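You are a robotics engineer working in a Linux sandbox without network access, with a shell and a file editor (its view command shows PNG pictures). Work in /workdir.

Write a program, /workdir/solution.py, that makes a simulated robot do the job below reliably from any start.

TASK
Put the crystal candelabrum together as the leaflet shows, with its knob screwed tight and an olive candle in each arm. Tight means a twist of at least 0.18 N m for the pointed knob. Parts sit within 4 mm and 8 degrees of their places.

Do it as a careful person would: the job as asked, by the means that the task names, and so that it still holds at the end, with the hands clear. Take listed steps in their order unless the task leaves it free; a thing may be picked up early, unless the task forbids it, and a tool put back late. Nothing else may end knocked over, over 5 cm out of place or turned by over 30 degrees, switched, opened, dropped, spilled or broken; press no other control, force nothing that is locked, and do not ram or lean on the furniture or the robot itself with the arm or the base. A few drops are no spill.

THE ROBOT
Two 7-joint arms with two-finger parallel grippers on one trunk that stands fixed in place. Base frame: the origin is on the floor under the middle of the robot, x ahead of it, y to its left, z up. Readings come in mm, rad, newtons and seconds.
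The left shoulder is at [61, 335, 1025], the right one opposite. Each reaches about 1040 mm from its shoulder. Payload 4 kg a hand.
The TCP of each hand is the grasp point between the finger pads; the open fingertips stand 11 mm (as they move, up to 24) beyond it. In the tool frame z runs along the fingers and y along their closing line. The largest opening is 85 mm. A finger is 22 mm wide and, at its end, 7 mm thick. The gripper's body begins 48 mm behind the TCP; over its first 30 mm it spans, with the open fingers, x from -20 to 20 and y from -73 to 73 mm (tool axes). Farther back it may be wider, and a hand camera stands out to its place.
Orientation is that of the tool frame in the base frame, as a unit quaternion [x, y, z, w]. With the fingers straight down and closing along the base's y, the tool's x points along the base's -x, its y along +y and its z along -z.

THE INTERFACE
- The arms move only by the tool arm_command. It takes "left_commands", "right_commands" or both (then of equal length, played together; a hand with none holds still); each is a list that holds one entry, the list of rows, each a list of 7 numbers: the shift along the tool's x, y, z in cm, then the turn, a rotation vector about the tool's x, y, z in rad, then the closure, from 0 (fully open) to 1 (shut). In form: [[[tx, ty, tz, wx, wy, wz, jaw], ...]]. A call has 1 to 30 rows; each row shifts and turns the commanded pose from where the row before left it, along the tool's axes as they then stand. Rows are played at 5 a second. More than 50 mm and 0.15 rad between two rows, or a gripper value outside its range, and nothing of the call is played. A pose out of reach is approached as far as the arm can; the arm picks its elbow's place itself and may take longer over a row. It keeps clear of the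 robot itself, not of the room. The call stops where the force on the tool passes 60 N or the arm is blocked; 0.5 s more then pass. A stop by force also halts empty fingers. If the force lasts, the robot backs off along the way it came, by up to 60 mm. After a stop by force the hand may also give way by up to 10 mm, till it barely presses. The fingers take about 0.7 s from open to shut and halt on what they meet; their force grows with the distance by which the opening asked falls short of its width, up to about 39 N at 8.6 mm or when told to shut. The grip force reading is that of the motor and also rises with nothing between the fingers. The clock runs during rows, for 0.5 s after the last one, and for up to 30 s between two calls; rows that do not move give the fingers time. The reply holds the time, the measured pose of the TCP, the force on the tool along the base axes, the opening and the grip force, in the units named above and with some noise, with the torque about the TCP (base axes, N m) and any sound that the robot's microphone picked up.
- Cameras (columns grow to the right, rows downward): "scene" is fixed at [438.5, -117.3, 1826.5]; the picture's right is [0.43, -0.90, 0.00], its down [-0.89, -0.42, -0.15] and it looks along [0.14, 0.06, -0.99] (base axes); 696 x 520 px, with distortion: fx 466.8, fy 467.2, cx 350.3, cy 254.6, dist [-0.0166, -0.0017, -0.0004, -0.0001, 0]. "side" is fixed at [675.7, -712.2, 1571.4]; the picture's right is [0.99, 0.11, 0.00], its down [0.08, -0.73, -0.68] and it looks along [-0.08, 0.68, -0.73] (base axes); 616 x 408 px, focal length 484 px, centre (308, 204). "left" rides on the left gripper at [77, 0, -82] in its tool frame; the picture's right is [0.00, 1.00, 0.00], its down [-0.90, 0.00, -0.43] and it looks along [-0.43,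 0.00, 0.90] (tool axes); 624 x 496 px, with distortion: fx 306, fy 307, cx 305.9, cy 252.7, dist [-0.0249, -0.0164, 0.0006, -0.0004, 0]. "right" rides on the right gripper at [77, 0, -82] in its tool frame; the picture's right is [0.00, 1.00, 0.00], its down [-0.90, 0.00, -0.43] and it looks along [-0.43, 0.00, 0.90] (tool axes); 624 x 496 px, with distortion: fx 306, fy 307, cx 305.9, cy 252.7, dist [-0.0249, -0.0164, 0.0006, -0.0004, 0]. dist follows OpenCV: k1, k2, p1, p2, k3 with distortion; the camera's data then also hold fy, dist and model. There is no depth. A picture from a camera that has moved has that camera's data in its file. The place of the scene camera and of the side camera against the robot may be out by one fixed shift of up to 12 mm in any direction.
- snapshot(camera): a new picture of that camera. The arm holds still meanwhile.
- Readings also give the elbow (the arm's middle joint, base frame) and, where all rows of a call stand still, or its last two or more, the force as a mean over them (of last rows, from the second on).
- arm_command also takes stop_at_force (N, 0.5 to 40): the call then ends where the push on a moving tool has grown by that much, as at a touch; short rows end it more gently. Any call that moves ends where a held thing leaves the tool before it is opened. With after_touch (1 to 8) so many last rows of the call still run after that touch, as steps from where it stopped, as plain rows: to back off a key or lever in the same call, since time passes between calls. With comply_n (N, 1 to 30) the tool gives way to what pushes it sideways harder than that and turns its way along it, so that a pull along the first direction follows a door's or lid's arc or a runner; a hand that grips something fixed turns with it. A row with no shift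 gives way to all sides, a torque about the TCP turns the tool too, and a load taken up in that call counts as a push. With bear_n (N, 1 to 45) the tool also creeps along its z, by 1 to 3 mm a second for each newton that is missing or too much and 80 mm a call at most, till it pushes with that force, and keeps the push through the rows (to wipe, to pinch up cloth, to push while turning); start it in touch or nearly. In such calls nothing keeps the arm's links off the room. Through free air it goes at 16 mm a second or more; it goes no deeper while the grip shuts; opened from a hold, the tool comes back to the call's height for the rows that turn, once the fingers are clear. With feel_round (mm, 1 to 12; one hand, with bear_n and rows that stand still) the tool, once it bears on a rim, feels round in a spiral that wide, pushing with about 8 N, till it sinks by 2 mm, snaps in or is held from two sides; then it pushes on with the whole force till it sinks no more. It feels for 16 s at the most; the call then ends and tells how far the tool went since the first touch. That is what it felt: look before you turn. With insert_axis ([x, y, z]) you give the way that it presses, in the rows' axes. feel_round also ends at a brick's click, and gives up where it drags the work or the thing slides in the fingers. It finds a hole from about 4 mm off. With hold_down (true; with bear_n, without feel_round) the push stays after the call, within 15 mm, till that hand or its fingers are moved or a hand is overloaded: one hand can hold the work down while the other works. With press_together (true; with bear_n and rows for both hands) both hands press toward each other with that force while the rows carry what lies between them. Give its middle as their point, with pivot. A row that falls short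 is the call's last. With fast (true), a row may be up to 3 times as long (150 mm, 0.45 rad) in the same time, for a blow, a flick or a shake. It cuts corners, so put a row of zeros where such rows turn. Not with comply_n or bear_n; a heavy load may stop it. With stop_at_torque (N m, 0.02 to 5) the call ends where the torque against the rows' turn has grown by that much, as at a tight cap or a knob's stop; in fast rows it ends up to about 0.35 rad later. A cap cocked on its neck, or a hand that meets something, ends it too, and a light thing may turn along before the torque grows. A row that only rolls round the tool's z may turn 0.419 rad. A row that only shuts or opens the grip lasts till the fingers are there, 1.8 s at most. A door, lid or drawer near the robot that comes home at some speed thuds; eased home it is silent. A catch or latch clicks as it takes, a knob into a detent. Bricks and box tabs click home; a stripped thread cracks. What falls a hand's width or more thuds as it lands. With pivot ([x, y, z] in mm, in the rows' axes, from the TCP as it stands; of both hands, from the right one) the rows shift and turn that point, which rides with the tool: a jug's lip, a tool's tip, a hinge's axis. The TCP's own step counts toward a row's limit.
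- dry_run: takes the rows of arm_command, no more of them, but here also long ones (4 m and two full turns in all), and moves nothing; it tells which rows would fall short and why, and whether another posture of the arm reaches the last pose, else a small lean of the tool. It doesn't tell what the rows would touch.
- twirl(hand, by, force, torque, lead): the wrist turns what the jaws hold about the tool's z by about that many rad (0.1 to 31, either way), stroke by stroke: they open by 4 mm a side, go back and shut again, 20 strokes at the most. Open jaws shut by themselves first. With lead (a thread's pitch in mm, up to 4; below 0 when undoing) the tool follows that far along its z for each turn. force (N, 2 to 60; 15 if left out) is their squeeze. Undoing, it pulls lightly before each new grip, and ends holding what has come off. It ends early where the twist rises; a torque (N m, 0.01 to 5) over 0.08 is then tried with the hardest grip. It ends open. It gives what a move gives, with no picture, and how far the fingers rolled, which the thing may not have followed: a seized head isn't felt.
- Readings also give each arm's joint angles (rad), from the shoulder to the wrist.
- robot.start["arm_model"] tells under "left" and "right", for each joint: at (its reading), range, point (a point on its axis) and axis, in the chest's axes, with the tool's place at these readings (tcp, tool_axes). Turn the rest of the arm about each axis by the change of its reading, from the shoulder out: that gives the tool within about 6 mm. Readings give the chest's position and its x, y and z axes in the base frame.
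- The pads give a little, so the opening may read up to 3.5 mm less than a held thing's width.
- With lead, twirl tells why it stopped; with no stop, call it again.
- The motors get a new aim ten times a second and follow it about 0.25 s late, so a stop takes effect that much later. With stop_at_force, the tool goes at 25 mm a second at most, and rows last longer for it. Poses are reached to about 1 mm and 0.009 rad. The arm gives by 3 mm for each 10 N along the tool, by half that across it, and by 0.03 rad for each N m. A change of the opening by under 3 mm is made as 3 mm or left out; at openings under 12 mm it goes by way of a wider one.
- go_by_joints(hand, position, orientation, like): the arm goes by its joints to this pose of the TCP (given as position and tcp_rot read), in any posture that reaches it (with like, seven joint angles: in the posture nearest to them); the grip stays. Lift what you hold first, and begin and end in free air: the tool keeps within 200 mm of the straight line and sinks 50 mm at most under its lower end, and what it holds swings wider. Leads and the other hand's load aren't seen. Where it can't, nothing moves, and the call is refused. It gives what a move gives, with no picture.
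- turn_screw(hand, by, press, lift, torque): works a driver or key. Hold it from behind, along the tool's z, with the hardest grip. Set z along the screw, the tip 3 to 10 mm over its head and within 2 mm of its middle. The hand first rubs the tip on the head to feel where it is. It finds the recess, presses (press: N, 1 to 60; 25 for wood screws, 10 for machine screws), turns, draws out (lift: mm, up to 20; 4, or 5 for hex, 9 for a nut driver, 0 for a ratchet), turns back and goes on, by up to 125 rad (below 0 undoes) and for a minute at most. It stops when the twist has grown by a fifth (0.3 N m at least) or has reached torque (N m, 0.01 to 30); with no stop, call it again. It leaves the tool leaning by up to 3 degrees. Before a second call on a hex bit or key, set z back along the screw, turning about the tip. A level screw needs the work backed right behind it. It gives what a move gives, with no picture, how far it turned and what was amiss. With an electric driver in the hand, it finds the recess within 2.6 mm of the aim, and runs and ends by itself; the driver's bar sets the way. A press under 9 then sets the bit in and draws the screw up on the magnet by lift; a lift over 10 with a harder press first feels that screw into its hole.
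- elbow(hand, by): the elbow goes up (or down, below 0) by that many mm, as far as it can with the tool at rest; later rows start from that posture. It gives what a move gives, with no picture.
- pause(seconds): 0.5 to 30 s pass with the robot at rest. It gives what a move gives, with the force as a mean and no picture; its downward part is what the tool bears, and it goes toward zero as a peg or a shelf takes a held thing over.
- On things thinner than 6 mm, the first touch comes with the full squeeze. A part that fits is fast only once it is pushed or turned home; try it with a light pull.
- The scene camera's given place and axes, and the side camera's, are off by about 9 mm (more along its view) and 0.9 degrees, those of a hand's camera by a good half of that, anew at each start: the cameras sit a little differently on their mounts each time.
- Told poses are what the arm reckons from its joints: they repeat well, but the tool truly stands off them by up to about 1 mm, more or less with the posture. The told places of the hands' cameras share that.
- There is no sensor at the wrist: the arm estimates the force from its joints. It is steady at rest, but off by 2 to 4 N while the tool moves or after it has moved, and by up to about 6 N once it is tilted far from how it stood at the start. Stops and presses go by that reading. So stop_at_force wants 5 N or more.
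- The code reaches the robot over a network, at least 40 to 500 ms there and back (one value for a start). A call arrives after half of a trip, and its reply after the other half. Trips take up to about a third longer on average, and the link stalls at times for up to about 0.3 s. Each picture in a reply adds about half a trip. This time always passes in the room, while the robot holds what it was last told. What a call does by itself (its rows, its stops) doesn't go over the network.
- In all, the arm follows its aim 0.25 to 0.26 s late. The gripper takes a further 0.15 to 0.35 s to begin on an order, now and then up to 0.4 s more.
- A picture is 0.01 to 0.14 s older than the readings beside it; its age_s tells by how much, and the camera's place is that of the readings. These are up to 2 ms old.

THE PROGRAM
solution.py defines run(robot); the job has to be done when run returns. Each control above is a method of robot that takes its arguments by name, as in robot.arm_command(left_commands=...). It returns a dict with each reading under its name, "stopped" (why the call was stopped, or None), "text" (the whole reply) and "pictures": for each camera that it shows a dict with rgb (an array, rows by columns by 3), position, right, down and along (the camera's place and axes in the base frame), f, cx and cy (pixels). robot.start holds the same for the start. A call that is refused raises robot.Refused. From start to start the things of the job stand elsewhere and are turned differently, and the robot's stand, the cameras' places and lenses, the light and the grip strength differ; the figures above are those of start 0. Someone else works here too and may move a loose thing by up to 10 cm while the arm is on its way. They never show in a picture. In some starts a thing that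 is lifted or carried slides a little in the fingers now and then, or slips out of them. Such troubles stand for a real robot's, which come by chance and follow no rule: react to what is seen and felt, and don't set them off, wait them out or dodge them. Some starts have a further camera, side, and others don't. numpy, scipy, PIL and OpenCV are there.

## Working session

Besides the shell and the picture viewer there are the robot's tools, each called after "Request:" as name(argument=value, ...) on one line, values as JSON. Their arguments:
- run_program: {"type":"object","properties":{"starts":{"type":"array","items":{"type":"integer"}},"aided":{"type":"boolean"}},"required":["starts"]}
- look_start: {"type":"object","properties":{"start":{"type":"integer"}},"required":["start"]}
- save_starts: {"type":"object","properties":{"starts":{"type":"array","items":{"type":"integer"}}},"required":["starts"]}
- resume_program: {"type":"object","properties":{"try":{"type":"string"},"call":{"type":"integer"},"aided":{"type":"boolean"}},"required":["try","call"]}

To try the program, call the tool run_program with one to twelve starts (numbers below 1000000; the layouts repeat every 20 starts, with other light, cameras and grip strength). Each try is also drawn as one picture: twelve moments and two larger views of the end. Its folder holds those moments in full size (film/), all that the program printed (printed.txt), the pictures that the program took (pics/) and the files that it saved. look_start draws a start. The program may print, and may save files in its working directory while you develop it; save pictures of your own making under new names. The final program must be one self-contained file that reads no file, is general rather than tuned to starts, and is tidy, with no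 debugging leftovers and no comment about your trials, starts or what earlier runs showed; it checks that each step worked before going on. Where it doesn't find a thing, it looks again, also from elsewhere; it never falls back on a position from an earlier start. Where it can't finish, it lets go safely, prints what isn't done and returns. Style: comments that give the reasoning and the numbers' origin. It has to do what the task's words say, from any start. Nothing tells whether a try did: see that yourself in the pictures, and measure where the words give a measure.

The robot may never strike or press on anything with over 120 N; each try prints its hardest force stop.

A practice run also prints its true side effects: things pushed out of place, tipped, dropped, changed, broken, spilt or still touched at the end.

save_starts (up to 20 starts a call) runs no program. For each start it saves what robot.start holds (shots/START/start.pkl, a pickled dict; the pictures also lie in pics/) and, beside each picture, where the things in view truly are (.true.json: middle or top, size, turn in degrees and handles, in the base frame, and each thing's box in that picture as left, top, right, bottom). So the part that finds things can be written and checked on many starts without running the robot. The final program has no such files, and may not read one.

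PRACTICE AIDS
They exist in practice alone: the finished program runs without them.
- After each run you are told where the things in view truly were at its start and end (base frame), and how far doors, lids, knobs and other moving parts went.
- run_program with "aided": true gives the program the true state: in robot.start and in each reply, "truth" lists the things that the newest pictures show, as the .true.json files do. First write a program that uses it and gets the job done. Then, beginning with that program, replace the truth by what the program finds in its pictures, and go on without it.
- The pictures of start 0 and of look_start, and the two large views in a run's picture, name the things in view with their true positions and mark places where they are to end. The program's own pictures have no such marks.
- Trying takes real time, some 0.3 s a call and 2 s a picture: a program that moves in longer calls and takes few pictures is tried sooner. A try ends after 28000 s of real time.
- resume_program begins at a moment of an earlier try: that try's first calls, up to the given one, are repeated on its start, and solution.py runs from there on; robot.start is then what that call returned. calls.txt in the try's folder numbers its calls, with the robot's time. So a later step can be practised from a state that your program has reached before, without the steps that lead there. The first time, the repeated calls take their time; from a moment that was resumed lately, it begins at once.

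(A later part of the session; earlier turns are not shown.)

Request:
run_program(starts=[60,61,62,63,64,65,66,67,68,69,70,71])

```text
start 60: the program ran to its end; ended at 1053 s after 441 calls; force stops 0; side effects: none; picture: runs/024_start60/film.png
truly, at the start (base frame, mm): large crystal bead middle [670.0, 125.0, 771.0], turned -90.0 degrees; small crystal bead middle [660.0, -135.0, 763.0], turned -90.0 degrees; slotted hub middle [575.0, 125.0, 756.0], turned -90.0 degrees; candle arm middle [751.0, 266.0, 781.0], turned -90.0 degrees; candle arm middle [689.0, 266.0, 781.0], turned -90.0 degrees; candle arm middle [627.0, 266.0, 781.0], turned -90.0 degrees; candle arm middle [565.0, 266.0, 781.0], turned -90.0 degrees; crystal drip ring middle [710.0, -220.0, 750.0], turned -90.0 degrees; crystal drip ring middle [710.0, -315.0, 750.0], turned -90.0 degrees; crystal drip ring middle [792.0, -220.0, 750.0], turned -90.0 degrees; crystal drip ring middle [792.0, -315.0, 750.0], turned -90.0 degrees; olive candle middle [560.0, -230.0, 807.0], turned -90.0 degrees; olive candle middle [560.0, -310.0, 807.0], turned -90.0 degrees; olive candle middle [625.0, -230.0, 807.0], turned -90.0 degrees; olive candle middle [625.0, -310.0, 807.0], turned -90.0 degrees; pointed knob middle [575.0, -135.0, 763.0], turned -90.0 degrees
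truly, at the end (base frame, mm): large crystal bead middle [606.0, -10.0, 807.0], turned -91.0 degrees; small crystal bead middle [605.0, -10.0, 873.0], turned -89.0 degrees; slotted hub middle [606.0, -10.0, 844.0], turned -91.0 degrees; candle arm middle [605.0, -70.0, 869.0], turned -91.0 degrees; candle arm middle [607.0, 51.0, 869.0], turned 89.0 degrees; candle arm middle [545.0, -9.0, 869.0], turned 179.0 degrees; candle arm middle [666.0, -11.0, 869.0], turned -1.0 degrees; crystal drip ring middle [694.0, -12.0, 884.0], turned -91.0 degrees; crystal drip ring middle [607.0, 79.0, 884.0], turned -88.0 degrees; crystal drip ring middle [517.0, -9.0, 884.0], turned -92.0 degrees; crystal drip ring middle [606.0, -99.0, 884.0], turned -92.0 degrees; olive candle middle [514.0, -8.0, 945.0], turned -91.0 degrees; olive candle middle [697.0, -11.0, 945.0], turned -90.0 degrees; olive candle middle [605.0, -101.0, 945.0], turned -91.0 degrees; olive candle middle [607.0, 82.0, 945.0], turned -90.0 degrees; pointed knob middle [605.0, -10.0, 909.0], turned -127.0 degrees
ring: stopped in row 5 (right hand): the held thing left the tool; the commanded pose is now the measured one
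ring: stopped in row 5 (right hand): the held thing left the tool; the commanded pose is now the measured one
done: the candelabrum is together

start 61: the program ran to its end; ended at 918 s after 381 calls; force stops 0; side effects: none; picture: runs/024_start61/film.png
truly, at the start (base frame, mm): large crystal bead middle [670.0, 125.0, 771.0], turned -90.0 degrees; small crystal bead middle [660.0, -135.0, 763.0], turned -90.0 degrees; slotted hub middle [575.0, 125.0, 756.0], turned -90.0 degrees; candle arm middle [751.0, 266.0, 781.0], turned -90.0 degrees; candle arm middle [689.0, 266.0, 781.0], turned -90.0 degrees; candle arm middle [627.0, 266.0, 781.0], turned -90.0 degrees; candle arm middle [565.0, 266.0, 781.0], turned -90.0 degrees; crystal drip ring middle [710.0, -220.0, 750.0], turned -90.0 degrees; crystal drip ring middle [710.0, -315.0, 750.0], turned -90.0 degrees; crystal drip ring middle [792.0, -220.0, 750.0], turned -90.0 degrees; crystal drip ring middle [792.0, -315.0, 750.0], turned -90.0 degrees; olive candle middle [560.0, -230.0, 807.0], turned -90.0 degrees; olive candle middle [560.0, -310.0, 807.0], turned -90.0 degrees; olive candle middle [625.0, -230.0, 807.0], turned -90.0 degrees; olive candle middle [625.0, -310.0, 807.0], turned -90.0 degrees; pointed knob middle [575.0, -135.0, 763.0], turned -90.0 degrees
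truly, at the end (base frame, mm): large crystal bead middle [604.0, -7.0, 807.0], turned -88.0 degrees; small crystal bead middle [603.0, -6.0, 873.0], turned -88.0 degrees; slotted hub middle [603.0, -7.0, 844.0], turned -88.0 degrees; candle arm middle [543.0, -10.0, 869.0], turned -178.0 degrees; candle arm middle [601.0, 53.0, 869.0], turned 92.0 degrees; candle arm middle [606.0, -68.0, 869.0], turned -88.0 degrees; candle arm middle [664.0, -5.0, 869.0], turned 2.0 degrees; crystal drip ring middle [599.0, 82.0, 884.0], turned -86.0 degrees; crystal drip ring middle [692.0, -3.0, 884.0], turned -119.0 degrees; crystal drip ring middle [514.0, -10.0, 884.0], turned -85.0 degrees; crystal drip ring middle [606.0, -95.0, 884.0], turned -95.0 degrees; olive candle middle [599.0, 84.0, 945.0], turned -87.0 degrees; olive candle middle [695.0, -4.0, 945.0], turned -88.0 degrees; olive candle middle [512.0, -11.0, 945.0], turned -88.0 degrees; olive candle middle [607.0, -98.0, 945.0], turned -88.0 degrees; pointed knob middle [603.0, -7.0, 909.0], turned -102.0 degrees
done: the candelabrum is together

start 62: the program ran to its end; ended at 957 s after 354 calls; force stops 0; side effects: none; picture: runs/024_start62/film.png
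truly, at the start (base frame, mm): large crystal bead middle [670.0, 125.0, 771.0], turned -90.0 degrees; small crystal bead middle [660.0, -135.0, 763.0], turned -90.0 degrees; slotted hub middle [575.0, 125.0, 756.0], turned -90.0 degrees; candle arm middle [751.0, 266.0, 781.0], turned -90.0 degrees; candle arm middle [689.0, 266.0, 781.0], turned -90.0 degrees; candle arm middle [627.0, 266.0, 781.0], turned -90.0 degrees; candle arm middle [565.0, 266.0, 781.0], turned -90.0 degrees; crystal drip ring middle [710.0, -220.0, 750.0], turned -90.0 degrees; crystal drip ring middle [710.0, -315.0, 750.0], turned -90.0 degrees; crystal drip ring middle [792.0, -220.0, 750.0], turned -90.0 degrees; crystal drip ring middle [792.0, -315.0, 750.0], turned -90.0 degrees; olive candle middle [560.0, -230.0, 807.0], turned -90.0 degrees; olive candle middle [560.0, -310.0, 807.0], turned -90.0 degrees; olive candle middle [625.0, -230.0, 807.0], turned -90.0 degrees; olive candle middle [625.0, -310.0, 807.0], turned -90.0 degrees; pointed knob middle [575.0, -135.0, 763.0], turned -90.0 degrees
truly, at the end (base frame, mm): large crystal bead middle [606.0, -10.0, 807.0], turned -90.0 degrees; small crystal bead middle [606.0, -10.0, 873.0], turned -90.0 degrees; slotted hub middle [605.0, -10.0, 844.0], turned -90.0 degrees; candle arm middle [604.0, -71.0, 869.0], turned -90.0 degrees; candle arm middle [605.0, 50.0, 869.0], turned 90.0 degrees; candle arm middle [544.0, -10.0, 869.0], turned 180.0 degrees; candle arm middle [665.0, -11.0, 869.0], turned 0.0 degrees; crystal drip ring middle [605.0, 79.0, 884.0], turned -91.0 degrees; crystal drip ring middle [694.0, -11.0, 884.0], turned -120.0 degrees; crystal drip ring middle [516.0, -10.0, 884.0], turned -91.0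 degrees; crystal drip ring middle [605.0, -99.0, 884.0], turned -92.0 degrees; olive candle middle [697.0, -11.0, 945.0], turned -88.0 degrees; olive candle middle [606.0, 81.0, 945.0], turned -89.0 degrees; olive candle middle [605.0, -102.0, 945.0], turned -90.0 degrees; olive candle middle [513.0, -10.0, 945.0], turned -90.0 degrees; pointed knob middle [605.0, -10.0, 909.0], turned -119.0 degrees
done: the candelabrum is together

start 63: the program ran to its end; ended at 856 s after 362 calls; force stops 0; side effects: none; picture: runs/024_start63/film.png
truly, at the start (base frame, mm): large crystal bead middle [670.0, 125.0, 771.0], turned -90.0 degrees; small crystal bead middle [660.0, -135.0, 763.0], turned -90.0 degrees; slotted hub middle [575.0, 125.0, 756.0], turned -90.0 degrees; candle arm middle [751.0, 266.0, 781.0], turned -90.0 degrees; candle arm middle [689.0, 266.0, 781.0], turned -90.0 degrees; candle arm middle [627.0, 266.0, 781.0], turned -90.0 degrees; candle arm middle [565.0, 266.0, 781.0], turned -90.0 degrees; crystal drip ring middle [710.0, -220.0, 750.0], turned -90.0 degrees; crystal drip ring middle [710.0, -315.0, 750.0], turned -90.0 degrees; crystal drip ring middle [792.0, -220.0, 750.0], turned -90.0 degrees; crystal drip ring middle [792.0, -315.0, 750.0], turned -90.0 degrees; olive candle middle [560.0, -230.0, 807.0], turned -90.0 degrees; olive candle middle [560.0, -310.0, 807.0], turned -90.0 degrees; olive candle middle [625.0, -230.0, 807.0], turned -90.0 degrees; olive candle middle [625.0, -310.0, 807.0], turned -90.0 degrees; pointed knob middle [575.0, -135.0, 763.0], turned -90.0 degrees
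truly, at the end (base frame, mm): large crystal bead middle [606.0, -10.0, 807.0], turned -90.0 degrees; small crystal bead middle [606.0, -10.0, 873.0], turned -90.0 degrees; slotted hub middle [606.0, -10.0, 844.0], turned -90.0 degrees; candle arm middle [606.0, -70.0, 869.0], turned -90.0 degrees; candle arm middle [606.0, 51.0, 869.0], turned 90.0 degrees; candle arm middle [545.0, -9.0, 869.0], turned 179.0 degrees; candle arm middle [666.0, -10.0, 869.0], turned 0.0 degrees; crystal drip ring middle [606.0, 79.0, 884.0], turned -61.0 degrees; crystal drip ring middle [694.0, -10.0, 884.0], turned -91.0 degrees; crystal drip ring middle [517.0, -8.0, 884.0], turned -30.0 degrees; crystal drip ring middle [606.0, -98.0, 884.0], turned -92.0 degrees; olive candle middle [605.0, -101.0, 945.0], turned -90.0 degrees; olive candle middle [697.0, -10.0, 945.0], turned -106.0 degrees; olive candle middle [514.0, -8.0, 945.0], turned -90.0 degrees; olive candle middle [606.0, 82.0, 945.0], turned -90.0 degrees; pointed knob middle [605.0, -10.0, 909.0], turned -103.0 degrees
done: the candelabrum is together

start 64: the program ran to its end; ended at 918 s after 350 calls; force stops 0; side effects: none; picture: runs/024_start64/film.png
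truly, at the start (base frame, mm): large crystal bead middle [670.0, 125.0, 771.0], turned -90.0 degrees; small crystal bead middle [660.0, -135.0, 763.0], turned -90.0 degrees; slotted hub middle [575.0, 125.0, 756.0], turned -90.0 degrees; candle arm middle [751.0, 266.0, 781.0], turned -90.0 degrees; candle arm middle [689.0, 266.0, 781.0], turned -90.0 degrees; candle arm middle [627.0, 266.0, 781.0], turned -90.0 degrees; candle arm middle [565.0, 266.0, 781.0], turned -90.0 degrees; crystal drip ring middle [710.0, -220.0, 750.0], turned -90.0 degrees; crystal drip ring middle [710.0, -315.0, 750.0], turned -90.0 degrees; crystal drip ring middle [792.0, -220.0, 750.0], turned -90.0 degrees; crystal drip ring middle [792.0, -315.0, 750.0], turned -90.0 degrees; olive candle middle [560.0, -230.0, 807.0], turned -90.0 degrees; olive candle middle [560.0, -310.0, 807.0], turned -90.0 degrees; olive candle middle [625.0, -230.0, 807.0], turned -90.0 degrees; olive candle middle [625.0, -310.0, 807.0], turned -90.0 degrees; pointed knob middle [575.0, -135.0, 763.0], turned -90.0 degrees
truly, at the end (base frame, mm): large crystal bead middle [606.0, -10.0, 807.0], turned -90.0 degrees; small crystal bead middle [606.0, -10.0, 873.0], turned -90.0 degrees; slotted hub middle [606.0, -10.0, 844.0], turned -90.0 degrees; candle arm middle [606.0, -70.0, 869.0], turned -90.0 degrees; candle arm middle [606.0, 51.0, 869.0], turned 90.0 degrees; candle arm middle [545.0, -10.0, 869.0], turned 180.0 degrees; candle arm middle [666.0, -10.0, 869.0], turned 0.0 degrees; crystal drip ring middle [605.0, -98.0, 884.0], turned -88.0 degrees; crystal drip ring middle [695.0, -11.0, 884.0], turned -120.0 degrees; crystal drip ring middle [517.0, -9.0, 884.0], turned 179.0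 degrees; crystal drip ring middle [606.0, 80.0, 884.0], turned -30.0 degrees; olive candle middle [697.0, -10.0, 945.0], turned -76.0 degrees; olive candle middle [515.0, -9.0, 945.0], turned -90.0 degrees; olive candle middle [606.0, -101.0, 945.0], turned -91.0 degrees; olive candle middle [606.0, 82.0, 945.0], turned -91.0 degrees; pointed knob middle [605.0, -10.0, 909.0], turned -122.0 degrees
done: the candelabrum is together

start 65: the program ran to its end; ended at 1018 s after 371 calls; force stops 0; side effects: none; picture: runs/024_start65/film.png
truly, at the start (base frame, mm): large crystal bead middle [670.0, 125.0, 771.0], turned -90.0 degrees; small crystal bead middle [660.0, -135.0, 763.0], turned -90.0 degrees; slotted hub middle [575.0, 125.0, 756.0], turned -90.0 degrees; candle arm middle [751.0, 266.0, 781.0], turned -90.0 degrees; candle arm middle [689.0, 266.0, 781.0], turned -90.0 degrees; candle arm middle [627.0, 266.0, 781.0], turned -90.0 degrees; candle arm middle [565.0, 266.0, 781.0], turned -90.0 degrees; crystal drip ring middle [710.0, -220.0, 750.0], turned -90.0 degrees; crystal drip ring middle [710.0, -315.0, 750.0], turned -90.0 degrees; crystal drip ring middle [792.0, -220.0, 750.0], turned -90.0 degrees; crystal drip ring middle [792.0, -315.0, 750.0], turned -90.0 degrees; olive candle middle [560.0, -230.0, 807.0], turned -90.0 degrees; olive candle middle [560.0, -310.0, 807.0], turned -90.0 degrees; olive candle middle [625.0, -230.0, 807.0], turned -90.0 degrees; olive candle middle [625.0, -310.0, 807.0], turned -90.0 degrees; pointed knob middle [575.0, -135.0, 763.0], turned -90.0 degrees
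truly, at the end (base frame, mm): large crystal bead middle [606.0, -10.0, 807.0], turned -91.0 degrees; small crystal bead middle [606.0, -10.0, 873.0], turned -91.0 degrees; slotted hub middle [605.0, -10.0, 844.0], turned -91.0 degrees; candle arm middle [545.0, -9.0, 869.0], turned 179.0 degrees; candle arm middle [605.0, -71.0, 869.0], turned -91.0 degrees; candle arm middle [606.0, 50.0, 869.0], turned 89.0 degrees; candle arm middle [666.0, -12.0, 869.0], turned -1.0 degrees; crystal drip ring middle [694.0, -12.0, 884.0], turned -92.0 degrees; crystal drip ring middle [607.0, 79.0, 884.0], turned -92.0 degrees; crystal drip ring middle [516.0, -8.0, 884.0], turned -91.0 degrees; crystal drip ring middle [605.0, -99.0, 884.0], turned -98.0 degrees; olive candle middle [604.0, -102.0, 945.0], turned -91.0 degrees; olive candle middle [607.0, 81.0, 945.0], turned -91.0 degrees; olive candle middle [697.0, -12.0, 945.0], turned -76.0 degrees; olive candle middle [514.0, -8.0, 945.0], turned -91.0 degrees; pointed knob middle [605.0, -10.0, 909.0], turned -109.0 degrees
done: the candelabrum is together

start 66: the program ran to its end; ended at 891 s after 421 calls; force stops 0; side effects: none; picture: runs/024_start66/film.png
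truly, at the start (base frame, mm): large crystal bead middle [670.0, 125.0, 771.0], turned -90.0 degrees; small crystal bead middle [660.0, -135.0, 763.0], turned -90.0 degrees; slotted hub middle [575.0, 125.0, 756.0], turned -90.0 degrees; candle arm middle [751.0, 266.0, 781.0], turned -90.0 degrees; candle arm middle [689.0, 266.0, 781.0], turned -90.0 degrees; candle arm middle [627.0, 266.0, 781.0], turned -90.0 degrees; candle arm middle [565.0, 266.0, 781.0], turned -90.0 degrees; crystal drip ring middle [710.0, -220.0, 750.0], turned -90.0 degrees; crystal drip ring middle [710.0, -315.0, 750.0], turned -90.0 degrees; crystal drip ring middle [792.0, -220.0, 750.0], turned -90.0 degrees; crystal drip ring middle [792.0, -315.0, 750.0], turned -90.0 degrees; olive candle middle [560.0, -230.0, 807.0], turned -90.0 degrees; olive candle middle [560.0, -310.0, 807.0], turned -90.0 degrees; olive candle middle [625.0, -230.0, 807.0], turned -90.0 degrees; olive candle middle [625.0, -310.0, 807.0], turned -90.0 degrees; pointed knob middle [575.0, -135.0, 763.0], turned -90.0 degrees
truly, at the end (base frame, mm): large crystal bead middle [604.0, -10.0, 807.0], turned -90.0 degrees; small crystal bead middle [605.0, -10.0, 873.0], turned -90.0 degrees; slotted hub middle [605.0, -10.0, 844.0], turned -90.0 degrees; candle arm middle [544.0, -10.0, 869.0], turned -180.0 degrees; candle arm middle [604.0, 51.0, 869.0], turned 90.0 degrees; candle arm middle [605.0, -70.0, 869.0], turned -90.0 degrees; candle arm middle [665.0, -9.0, 869.0], turned 0.0 degrees; crystal drip ring middle [604.0, 80.0, 884.0], turned -89.0 degrees; crystal drip ring middle [694.0, -8.0, 884.0], turned -120.0 degrees; crystal drip ring middle [605.0, -99.0, 884.0], turned -91.0 degrees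; crystal drip ring middle [516.0, -11.0, 884.0], turned 176.0 degrees; olive candle middle [604.0, 82.0, 945.0], turned -89.0 degrees; olive candle middle [696.0, -9.0, 945.0], turned -15.0 degrees; olive candle middle [605.0, -101.0, 945.0], turned -89.0 degrees; olive candle middle [513.0, -10.0, 945.0], turned -90.0 degrees; pointed knob middle [605.0, -10.0, 909.0], turned -127.0 degrees
hub: stopped in row 4 (right hand): the held thing left the tool; the commanded pose is now the measured one
done: the candelabrum is together

start 67: the program ran to its end; ended at 889 s after 361 calls; force stops 0; side effects: none; picture: runs/024_start67/film.png
truly, at the start (base frame, mm): large crystal bead middle [670.0, 125.0, 771.0], turned -90.0 degrees; small crystal bead middle [660.0, -135.0, 763.0], turned -90.0 degrees; slotted hub middle [575.0, 125.0, 756.0], turned -90.0 degrees; candle arm middle [751.0, 266.0, 781.0], turned -90.0 degrees; candle arm middle [689.0, 266.0, 781.0], turned -90.0 degrees; candle arm middle [627.0, 266.0, 781.0], turned -90.0 degrees; candle arm middle [565.0, 266.0, 781.0], turned -90.0 degrees; crystal drip ring middle [710.0, -220.0, 750.0], turned -90.0 degrees; crystal drip ring middle [710.0, -315.0, 750.0], turned -90.0 degrees; crystal drip ring middle [792.0, -220.0, 750.0], turned -90.0 degrees; crystal drip ring middle [792.0, -315.0, 750.0], turned -90.0 degrees; olive candle middle [560.0, -230.0, 807.0], turned -90.0 degrees; olive candle middle [560.0, -310.0, 807.0], turned -90.0 degrees; olive candle middle [625.0, -230.0, 807.0], turned -90.0 degrees; olive candle middle [625.0, -310.0, 807.0], turned -90.0 degrees; pointed knob middle [575.0, -135.0, 763.0], turned -90.0 degrees
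truly, at the end (base frame, mm): large crystal bead middle [606.0, -10.0, 807.0], turned -90.0 degrees; small crystal bead middle [605.0, -9.0, 873.0], turned -90.0 degrees; slotted hub middle [605.0, -10.0, 844.0], turned -91.0 degrees; candle arm middle [605.0, -70.0, 869.0], turned -91.0 degrees; candle arm middle [606.0, 51.0, 869.0], turned 89.0 degrees; candle arm middle [545.0, -9.0, 869.0], turned 179.0 degrees; candle arm middle [666.0, -10.0, 869.0], turned -1.0 degrees; crystal drip ring middle [607.0, 80.0, 884.0], turned -90.0 degrees; crystal drip ring middle [695.0, -11.0, 884.0], turned -122.0 degrees; crystal drip ring middle [516.0, -8.0, 884.0], turned -30.0 degrees; crystal drip ring middle [605.0, -99.0, 884.0], turned -116.0 degrees; olive candle middle [607.0, 82.0, 945.0], turned -90.0 degrees; olive candle middle [697.0, -11.0, 945.0], turned -106.0 degrees; olive candle middle [605.0, -101.0, 945.0], turned -93.0 degrees; olive candle middle [514.0, -9.0, 945.0], turned -93.0 degrees; pointed knob middle [605.0, -10.0, 909.0], turned -123.0 degrees
done: the candelabrum is together

start 68: the program ran to its end; ended at 898 s after 400 calls; force stops 0; side effects: none; picture: runs/024_start68/film.png
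truly, at the start (base frame, mm): large crystal bead middle [670.0, 125.0, 771.0], turned -90.0 degrees; small crystal bead middle [660.0, -135.0, 763.0], turned -90.0 degrees; slotted hub middle [575.0, 125.0, 756.0], turned -90.0 degrees; candle arm middle [751.0, 266.0, 781.0], turned -90.0 degrees; candle arm middle [689.0, 266.0, 781.0], turned -90.0 degrees; candle arm middle [627.0, 266.0, 781.0], turned -90.0 degrees; candle arm middle [565.0, 266.0, 781.0], turned -90.0 degrees; crystal drip ring middle [710.0, -220.0, 750.0], turned -90.0 degrees; crystal drip ring middle [710.0, -315.0, 750.0], turned -90.0 degrees; crystal drip ring middle [792.0, -220.0, 750.0], turned -90.0 degrees; crystal drip ring middle [792.0, -315.0, 750.0], turned -90.0 degrees; olive candle middle [560.0, -230.0, 807.0], turned -90.0 degrees; olive candle middle [560.0, -310.0, 807.0], turned -90.0 degrees; olive candle middle [625.0, -230.0, 807.0], turned -90.0 degrees; olive candle middle [625.0, -310.0, 807.0], turned -90.0 degrees; pointed knob middle [575.0, -135.0, 763.0], turned -90.0 degrees
truly, at the end (base frame, mm): large crystal bead middle [606.0, -10.0, 807.0], turned -90.0 degrees; small crystal bead middle [606.0, -10.0, 873.0], turned -90.0 degrees; slotted hub middle [606.0, -11.0, 844.0], turned -180.0 degrees; candle arm middle [545.0, -11.0, 869.0], turned 180.0 degrees; candle arm middle [606.0, 50.0, 869.0], turned 90.0 degrees; candle arm middle [606.0, -71.0, 869.0], turned -90.0 degrees; candle arm middle [666.0, -11.0, 869.0], turned 0.0 degrees; crystal drip ring middle [605.0, 79.0, 884.0], turned -88.0 degrees; crystal drip ring middle [695.0, -11.0, 884.0], turned -121.0 degrees; crystal drip ring middle [516.0, -11.0, 884.0], turned -90.0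 degrees; crystal drip ring middle [606.0, -99.0, 884.0], turned -90.0 degrees; olive candle middle [606.0, -102.0, 945.0], turned -90.0 degrees; olive candle middle [697.0, -11.0, 945.0], turned -91.0 degrees; olive candle middle [514.0, -10.0, 945.0], turned -90.0 degrees; olive candle middle [606.0, 81.0, 945.0], turned -90.0 degrees; pointed knob middle [605.0, -10.0, 909.0], turned -123.0 degrees
hub: the fingers closed to 0.0 mm, which is not the hub
done: the candelabrum is together

start 69: the program did not end by itself; ended at 148 s after 89 calls; force stops 0; side effects: none; picture: runs/024_start69/film.png
truly, at the start (base frame, mm): large crystal bead middle [670.0, 125.0, 771.0], turned -90.0 degrees; small crystal bead middle [660.0, -135.0, 763.0], turned -90.0 degrees; slotted hub middle [575.0, 125.0, 756.0], turned -90.0 degrees; candle arm middle [751.0, 266.0, 781.0], turned -90.0 degrees; candle arm middle [689.0, 266.0, 781.0], turned -90.0 degrees; candle arm middle [627.0, 266.0, 781.0], turned -90.0 degrees; candle arm middle [565.0, 266.0, 781.0], turned -90.0 degrees; crystal drip ring middle [710.0, -220.0, 750.0], turned -90.0 degrees; crystal drip ring middle [710.0, -315.0, 750.0], turned -90.0 degrees; crystal drip ring middle [792.0, -220.0, 750.0], turned -90.0 degrees; crystal drip ring middle [792.0, -315.0, 750.0], turned -90.0 degrees; olive candle middle [560.0, -230.0, 807.0], turned -90.0 degrees; olive candle middle [560.0, -310.0, 807.0], turned -90.0 degrees; olive candle middle [625.0, -230.0, 807.0], turned -90.0 degrees; olive candle middle [625.0, -310.0, 807.0], turned -90.0 degrees; pointed knob middle [575.0, -135.0, 763.0], turned -90.0 degrees
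truly, at the end (base frame, mm): large crystal bead middle [605.0, -10.0, 807.0], turned -90.0 degrees; small crystal bead middle [660.0, -135.0, 763.0], turned -90.0 degrees; slotted hub middle [555.0, 139.0, 756.0], turned -85.0 degrees; candle arm middle [751.0, 266.0, 781.0], turned -90.0 degrees; candle arm middle [689.0, 266.0, 781.0], turned -90.0 degrees; candle arm middle [627.0, 266.0, 781.0], turned -90.0 degrees; candle arm middle [565.0, 266.0, 781.0], turned -90.0 degrees; crystal drip ring middle [710.0, -220.0, 750.0], turned -90.0 degrees; crystal drip ring middle [710.0, -315.0, 750.0], turned -90.0 degrees; crystal drip ring middle [792.0, -220.0, 750.0], turned -90.0 degrees; crystal drip ring middle [792.0, -315.0, 750.0], turned -90.0 degrees; olive candle middle [560.0, -230.0, 807.0], turned -90.0 degrees; olive candle middle [560.0, -310.0, 807.0], turned -90.0 degrees; olive candle middle [625.0, -230.0, 807.0], turned -90.0 degrees; olive candle middle [625.0, -310.0, 807.0], turned -90.0 degrees; pointed knob middle [575.0, -135.0, 763.0], turned -90.0 degrees
hub: stopped in row 5 (left hand): the held thing left the tool; the commanded pose is now the measured one

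start 70: the program ran to its end; ended at 954 s after 387 calls; force stops 0; side effects: none; picture: runs/024_start70/film.png
truly, at the start (base frame, mm): large crystal bead middle [670.0, 125.0, 771.0], turned -90.0 degrees; small crystal bead middle [660.0, -135.0, 763.0], turned -90.0 degrees; slotted hub middle [575.0, 125.0, 756.0], turned -90.0 degrees; candle arm middle [751.0, 266.0, 781.0], turned -90.0 degrees; candle arm middle [689.0, 266.0, 781.0], turned -90.0 degrees; candle arm middle [627.0, 266.0, 781.0], turned -90.0 degrees; candle arm middle [565.0, 266.0, 781.0], turned -90.0 degrees; crystal drip ring middle [710.0, -220.0, 750.0], turned -90.0 degrees; crystal drip ring middle [710.0, -315.0, 750.0], turned -90.0 degrees; crystal drip ring middle [792.0, -220.0, 750.0], turned -90.0 degrees; crystal drip ring middle [792.0, -315.0, 750.0], turned -90.0 degrees; olive candle middle [560.0, -230.0, 807.0], turned -90.0 degrees; olive candle middle [560.0, -310.0, 807.0], turned -90.0 degrees; olive candle middle [625.0, -230.0, 807.0], turned -90.0 degrees; olive candle middle [625.0, -310.0, 807.0], turned -90.0 degrees; pointed knob middle [575.0, -135.0, 763.0], turned -90.0 degrees
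truly, at the end (base frame, mm): large crystal bead middle [606.0, -9.0, 807.0], turned -90.0 degrees; small crystal bead middle [605.0, -10.0, 873.0], turned -90.0 degrees; slotted hub middle [606.0, -10.0, 844.0], turned -90.0 degrees; candle arm middle [605.0, -71.0, 869.0], turned -90.0 degrees; candle arm middle [606.0, 51.0, 869.0], turned 90.0 degrees; candle arm middle [545.0, -9.0, 869.0], turned 179.0 degrees; candle arm middle [666.0, -11.0, 869.0], turned 0.0 degrees; crystal drip ring middle [607.0, 79.0, 884.0], turned -92.0 degrees; crystal drip ring middle [695.0, -11.0, 884.0], turned -119.0 degrees; crystal drip ring middle [518.0, -9.0, 884.0], turned -6.0 degrees; crystal drip ring middle [605.0, -98.0, 884.0], turned -91.0 degrees; olive candle middle [697.0, -11.0, 945.0], turned -106.0 degrees; olive candle middle [607.0, 81.0, 945.0], turned -90.0 degrees; olive candle middle [605.0, -101.0, 945.0], turned -90.0 degrees; olive candle middle [514.0, -9.0, 945.0], turned -89.0 degrees; pointed knob middle [605.0, -10.0, 909.0], turned -94.0 degrees
ring: stopped in row 4 (right hand): the held thing left the tool; the commanded pose is now the measured one
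done: the candelabrum is together

start 71: the program ran to its end; ended at 931 s after 364 calls; force stops 0; side effects: none; picture: runs/024_start71/film.png
truly, at the start (base frame, mm): large crystal bead middle [670.0, 125.0, 771.0], turned -90.0 degrees; small crystal bead middle [660.0, -135.0, 763.0], turned -90.0 degrees; slotted hub middle [575.0, 125.0, 756.0], turned -90.0 degrees; candle arm middle [751.0, 266.0, 781.0], turned -90.0 degrees; candle arm middle [689.0, 266.0, 781.0], turned -90.0 degrees; candle arm middle [627.0, 266.0, 781.0], turned -90.0 degrees; candle arm middle [565.0, 266.0, 781.0], turned -90.0 degrees; crystal drip ring middle [710.0, -220.0, 750.0], turned -90.0 degrees; crystal drip ring middle [710.0, -315.0, 750.0], turned -90.0 degrees; crystal drip ring middle [792.0, -220.0, 750.0], turned -90.0 degrees; crystal drip ring middle [792.0, -315.0, 750.0], turned -90.0 degrees; olive candle middle [560.0, -230.0, 807.0], turned -90.0 degrees; olive candle middle [560.0, -310.0, 807.0], turned -90.0 degrees; olive candle middle [625.0, -230.0, 807.0], turned -90.0 degrees; olive candle middle [625.0, -310.0, 807.0], turned -90.0 degrees; pointed knob middle [575.0, -135.0, 763.0], turned -90.0 degrees
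truly, at the end (base frame, mm): large crystal bead middle [606.0, -10.0, 807.0], turned -91.0 degrees; small crystal bead middle [606.0, -10.0, 873.0], turned -89.0 degrees; slotted hub middle [606.0, -10.0, 844.0], turned -90.0 degrees; candle arm middle [605.0, -71.0, 869.0], turned -90.0 degrees; candle arm middle [607.0, 51.0, 869.0], turned 90.0 degrees; candle arm middle [545.0, -9.0, 869.0], turned 179.0 degrees; candle arm middle [666.0, -10.0, 869.0], turned 0.0 degrees; crystal drip ring middle [606.0, 80.0, 884.0], turned -89.0 degrees; crystal drip ring middle [695.0, -11.0, 884.0], turned -113.0 degrees; crystal drip ring middle [518.0, -9.0, 884.0], turned -90.0 degrees; crystal drip ring middle [606.0, -99.0, 884.0], turned -91.0 degrees; olive candle middle [605.0, -101.0, 945.0], turned -91.0 degrees; olive candle middle [607.0, 82.0, 945.0], turned -90.0 degrees; olive candle middle [697.0, -11.0, 945.0], turned -77.0 degrees; olive candle middle [514.0, -9.0, 945.0], turned -90.0 degrees; pointed knob middle [605.0, -10.0, 909.0], turned -120.0 degrees
done: the candelabrum is together
```

```bash
cd /workdir; tail -22 runs/024_start69/log.txt | cut -c1-250; cat runs/024_start69/printed.txt; tail -8 runs/024_start69/calls.txt | cut -c1-250; ls -la runs/024_start69 runs/024_start69/pics | tail -40
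```

```text
  30    56 stock 3.6s base [605.9  -9.9 745.2] 0.02 off [-0.2  0.   0.1] mat [ 525.9 -364.9] [865.9 350.1] missing {}
  30    56       candle [ 561. -231.  804.]  s1.11; candle [ 626. -231.  804.]  s0.93; arm [566. 252. 786.]  s0.92; candle [ 626. -310.  804.]  s0.91; candle [ 561. -311.  804.]  s0.88; arm [690. 253. 786.]  s0.82; arm [628. 252. 786.]  s0.82; arm [7
  31    56 PLAN 0.4s large bead  (0, 0, 27) left from [671. 126. 770.] [201.8  40.    0. ] to [606. -10. 781.] [202.5  40.    0. ]
  33    65   pre d [-0.6 -0.8  0. ] [-0.1  0.   0. ] s1.37 j7 -44
  37    74   took gap 44.5 grip 34.3 held [-0.6  0.   0.4]
  39    77   part d [0. 0. 0.] [ 0.1 -0.3 -0. ] s0.71 j7 -56
  39    77   guide d [-0.7  0.2  0. ] [605.3  -9.7 745.2] yaw 0.0 s0.85
  45    86   aim True [-0.2 -0.1 -0.3] [0.1 0.1 0.1]
  47    94   lower True [ 0.1 -0.3  3. ] F [1.9 1.5 3.7]
  48    96   lower True [ 0.1 -0.3  3. ] F [1.  1.2 3.5]
  49    97   lower True [-0.  -0.3  3. ] F [0.  1.  3.8]
  53   102   shows True [-0.3  0.1  0. ] s1.49
  54   102 PLAN 0.2s hub  (0, 0, 12) left from [575. 126. 757.] [180.1  25.    0. ] to [605. -10. 833.] [180.  25.   0.]
  56   106   pre d [-0.3 -0.5  0. ] [-0.1  0.   0. ] s1.20 j7 -12
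  60   114   took gap 58.0 grip 35.0 held [-0.4  0.  -0.3]
  61   116    ! arm_command stopped in row 5 (left hand): the held thing left the tool; the commanded pose is now the measured one []
  61   116 MISHAP <run_path>.Mishap: stopped in row 5 (left hand): the held thing left the tool; the commanded pose is now the measured one
hub: stopped in row 5 (left hand): the held thing left the tool; the commanded pose is now the measured one
82 141.4 s arm_command
83 141.7 s snapshot
84 142.1 s dry_run
85 144.2 s arm_command
86 144.6 s snapshot
87 145.1 s dry_run
88 147.3 s arm_command
89 147.6 s snapshot
-rw-r--r-- 1 agent agent    274 Jan  1  1970 011_right.json
-rw-r--r-- 1 agent agent 346050 Jan  1  1970 011_right.png
-rw-r--r-- 1 agent agent    278 Jan  1  1970 015_right.json
-rw-r--r-- 1 agent agent 350943 Jan  1  1970 015_right.png
-rw-r--r-- 1 agent agent    279 Jan  1  1970 018_right.json
-rw-r--r-- 1 agent agent 353732 Jan  1  1970 018_right.png
-rw-r--r-- 1 agent agent    275 Jan  1  1970 022_right.json
-rw-r--r-- 1 agent agent 377537 Jan  1  1970 022_right.png
-rw-r--r-- 1 agent agent    271 Jan  1  1970 027_left.json
-rw-r--r-- 1 agent agent 458455 Jan  1  1970 027_left.png
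-rw-r--r-- 1 agent agent    279 Jan  1  1970 031_left.json
-rw-r--r-- 1 agent agent 471087 Jan  1  1970 031_left.png
-rw-r--r-- 1 agent agent    278 Jan  1  1970 034_left.json
-rw-r--r-- 1 agent agent 480096 Jan  1  1970 034_left.png
-rw-r--r-- 1 agent agent    277 Jan  1  1970 038_left.json
-rw-r--r-- 1 agent agent 483728 Jan  1  1970 038_left.png
-rw-r--r-- 1 agent agent    279 Jan  1  1970 042_left.json
-rw-r--r-- 1 agent agent 460096 Jan  1  1970 042_left.png
-rw-r--r-- 1 agent agent    278 Jan  1  1970 050_left.json
-rw-r--r-- 1 agent agent 480733 Jan  1  1970 050_left.png
-rw-r--r-- 1 agent agent    278 Jan  1  1970 067_left.json
-rw-r--r-- 1 agent agent 466540 Jan  1  1970 067_left.png
-rw-r--r-- 1 agent agent    267 Jan  1  1970 071_left.json
-rw-r--r-- 1 agent agent 454546 Jan  1  1970 071_left.png
-rw-r--r-- 1 agent agent    275 Jan  1  1970 084_left.json
-rw-r--r-- 1 agent agent 470420 Jan  1  1970 084_left.png
-rw-r--r-- 1 agent agent    277 Jan  1  1970 088_left.json
-rw-r--r-- 1 agent agent 462247 Jan  1  1970 088_left.png
-rw-r--r-- 1 agent agent    281 Jan  1  1970 091_left.json
-rw-r--r-- 1 agent agent 471120 Jan  1  1970 091_left.png
-rw-r--r-- 1 agent agent    278 Jan  1  1970 094_left.json
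-rw-r--r-- 1 agent agent 472069 Jan  1  1970 094_left.png
-rw-r--r-- 1 agent agent    281 Jan  1  1970 099_right.json
-rw-r--r-- 1 agent agent 348697 Jan  1  1970 099_right.png
-rw-r--r-- 1 agent agent    281 Jan  1  1970 102_right.json
-rw-r--r-- 1 agent agent 351929 Jan  1  1970 102_right.png
-rw-r--r-- 1 agent agent    281 Jan  1  1970 106_right.json
-rw-r--r-- 1 agent agent 347046 Jan  1  1970 106_right.png
-rw-r--r-- 1 agent agent    278 Jan  1  1970 109_right.json
-rw-r--r-- 1 agent agent 354632 Jan  1  1970 109_right.png
```

View /workdir/runs/024_start69/film.png

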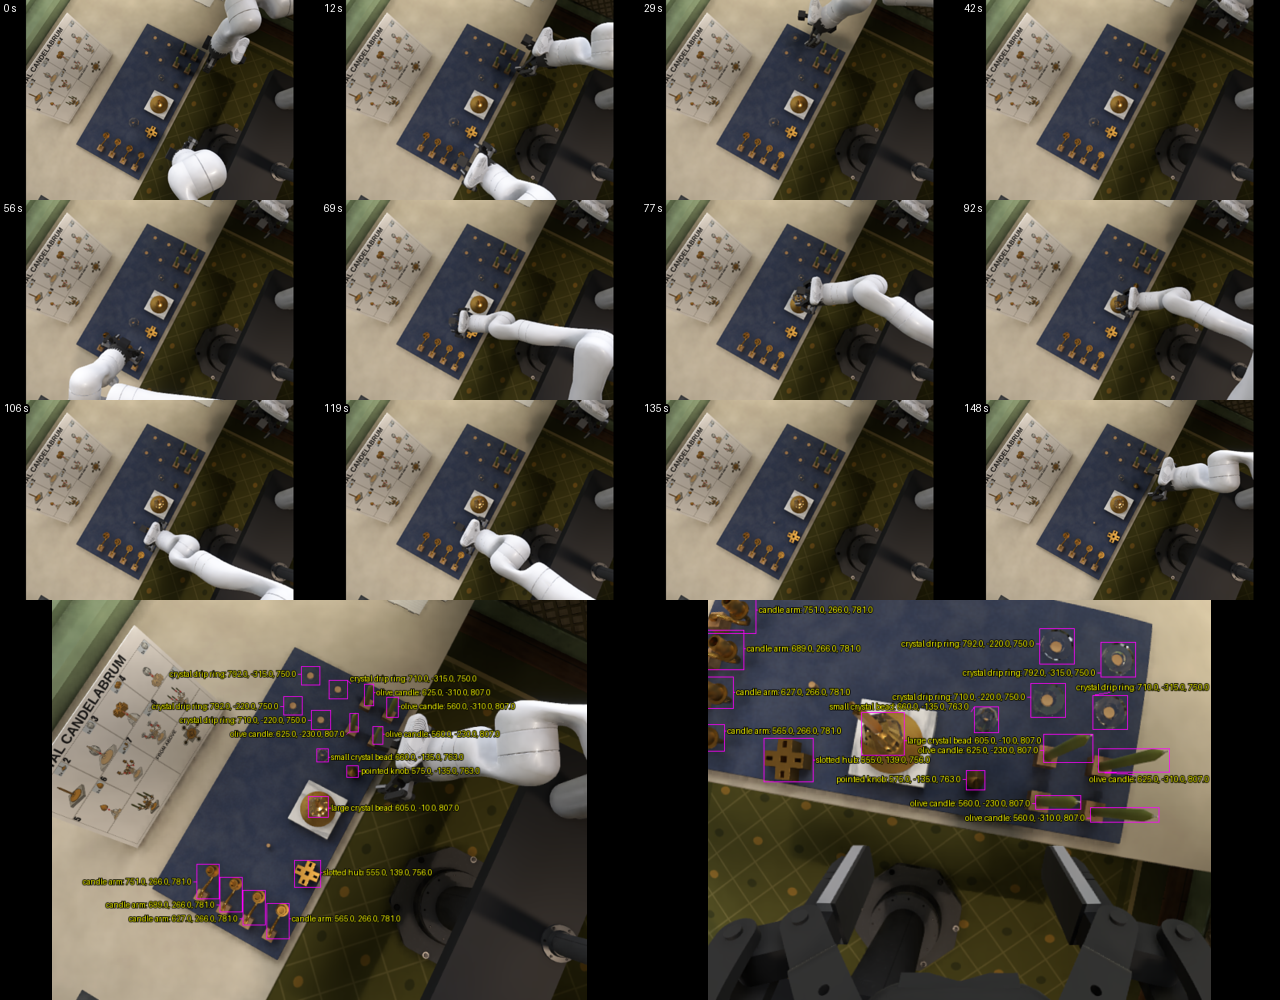

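```bash
cd /workdir; cat /sys/fs/cgroup/memory.events /sys/fs/cgroup/memory.max /sys/fs/cgroup/memory.peak 2>&1 | head -12; dmesg 2>&1 | tail -5; free -m; ls runs/024_start69; grep -h "stock" runs/024_start*/log.txt | cut -c1-30 | tr '\n' ';'; /usr/bin/time -v python3 my/mock.py 2 drop:hub 2>&1 | grep -E "Maximum res|done|stopped|Elapsed"
```

```text
cat: /sys/fs/cgroup/memory.events: No such file or directory
cat: /sys/fs/cgroup/memory.max: No such file or directory
cat: /sys/fs/cgroup/memory.peak: No such file or directory
bash: line 221: dmesg: command not found
               total        used        free      shared  buff/cache   available
Mem:            3984         365        3609          13         235        3619
Swap:              0           0           0
calls.txt
film
film.png
log.txt
pics
printed.txt
solution.py
state_030.pkl
state_053.pkl
  30    48 stock 3.4s base [60; 252   713 stock 2.1s base [60; 305   797 stock 1.8s base [60;  30    54 stock 3.7s base [60;  30    56 stock 3.6s base [60;  30    50 stock 3.7s base [60;  30    56 stock 3.4s base [60;  30    55 stock 3.6s base [60;  30    49 stock 3.7s base [60;  55    75 stock 3.5s base [60; 109   146 stock 4.2s base [60;  30    52 stock 3.4s base [60;  30    49 stock 3.6s base [60;  85   121 stock 4.5s base [60;  30    56 stock 3.6s base [60;  30    45 stock 3.4s base [60; 260   721 stock 1.6s base [60;  30    48 stock 3.5s base [60;
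```

```bash
cd /workdir; cat my/stats.py; python3 my/stats.py 024; grep -E "MISHAP|FOLLOW|withdraw" runs/024_start*/log.txt | cut -c10-200
```

```text
import sys,re,glob
for f in sorted(glob.glob(f'/workdir/runs/{sys.argv[1]}*/log.txt')):
    out=[]; 
    for l in open(f):
        m=re.search(r'PLAN \S+ (\w+)',l)
        if m and 'NO PLAN' not in l: out.append([m.group(1)[:3]+('M' if 'MOVE' in l else ''),0,'',9])
        if not out: continue
        if 'part d' in l: out[-1][1]+=1
        if ' feel ' in l: out[-1][2]+='f'
        if 'MISHAP' in l: out[-1][2]+='!'
        if 'aim False' in l: out[-1][2]+='t'
        m=re.search(r'shows \w+ .* s(\S+)',l)
        if m: out[-1][3]=float(m.group(1))
    print(f.split('/')[-2],' '.join('%s%d%s%s'%(k,n,e,'(%.2f)'%s if s<0.65 else '') for k,n,e,s in out), l.split()[1]+'s')
024_start60 lar1 hub1 sma1 kno1f arm1 arm1 arm1 arm1 rin0! rin1 rin0! rin1 rin1 rin1 can1 can1 can1 can1 1053s
024_start61 lar1 hub1 sma1 kno1f arm1 arm1 arm3 arm1 rin1 rin1 rin1 rin1 can1 can1 can1 can1 918s
024_start62 lar1 hub1 sma1 kno1f arm1 arm1 arm1 arm1 rin1 rin1 rin1 rin1 can1 can1 can1 can1 956s
024_start63 lar1 hub1 sma1 kno1f arm1 arm1 arm1 arm1 rin1 rin1 rin1 rin1 can1 can1 can1 can1 856s
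024_start64 lar1 hub1 sma1 kno1f arm1 arm1 arm1 arm1 rin1 rin1 rin1 rin1 can1 can1 can1 can1 918s
024_start65 lar1 hub1 sma1 kno1f arm1 arm1 arm1 arm1 rin1 rin1 rin1 rin1 can1 can1 can1 can2 1018s
024_start66 lar1 hub0! hub1 sma1 kno1f arm1 arm1 arm1 arm1 rin1 rin1 rin1 rin1 can1 can1 can1 can1 891s
024_start67 lar1 hub1 sma1 kno1f arm1 arm1 arm1 arm1 rin1 rin1 rin1 rin1 can1 can1 can1 can1 889s
024_start68 lar1 hub0! hub1 sma1 kno1f arm1 arm1 arm1 arm1 rin1 rin1 rin1 rin1 can1 can2 can1 can1 898s
024_start69 lar1 hub0! 116s
024_start70 lar1 hub1 sma1 kno1 arm1 arm1 arm1 arm1 rin1 rin0! rin1 rin1 rin1 can1 can1 can1 can1 954s
024_start71 lar1 hub1 sma1 kno1f arm1 arm1 arm1 arm1 rin1 rin1 rin1 rin1 can1 can1 can1 can1 931s
start60/log.txt: 224   679 MISHAP <run_path>.Mishap: stopped in row 5 (right hand): the held thing left the tool; the commanded pose is now the measured one
start60/log.txt: 277   764 MISHAP <run_path>.Mishap: stopped in row 5 (right hand): the held thing left the tool; the commanded pose is now the measured one
start61/log.txt: 178   526   withdraw True [ 2.6 -1.6 33. ] F [ 0.8  2.7 -0.6]
start61/log.txt: 191   548   withdraw True [ 0.6 -3.  33.6] F [ 1.1  2.6 -1.7]
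start61/log.txt: 193   550   FOLLOW True [602.9  -5.3 744.7] 2.003857220980469 0.1s
start65/log.txt: 357   991   withdraw True [ 0.3 -0.9 30.4] F [ 0.7  0.5 -2.6]
start66/log.txt:  81   120 MISHAP <run_path>.Mishap: stopped in row 4 (right hand): the held thing left the tool; the commanded pose is now the measured one
start68/log.txt:  57    96 MISHAP <run_path>.Mishap: the fingers closed to 0.0 mm, which is not the hub
start68/log.txt:  95   147   FOLLOW False [605.4 -10.  744.4] -0.04399729032497471 28.8s
start68/log.txt: 344   804   withdraw True [ 0.5 -0.7 28.2] F [ 0.6 -0.9 -1.6]
start69/log.txt:  61   116 MISHAP <run_path>.Mishap: stopped in row 5 (left hand): the held thing left the tool; the commanded pose is now the measured one
start70/log.txt: 232   692 MISHAP <run_path>.Mishap: stopped in row 4 (right hand): the held thing left the tool; the commanded pose is now the measured one
```

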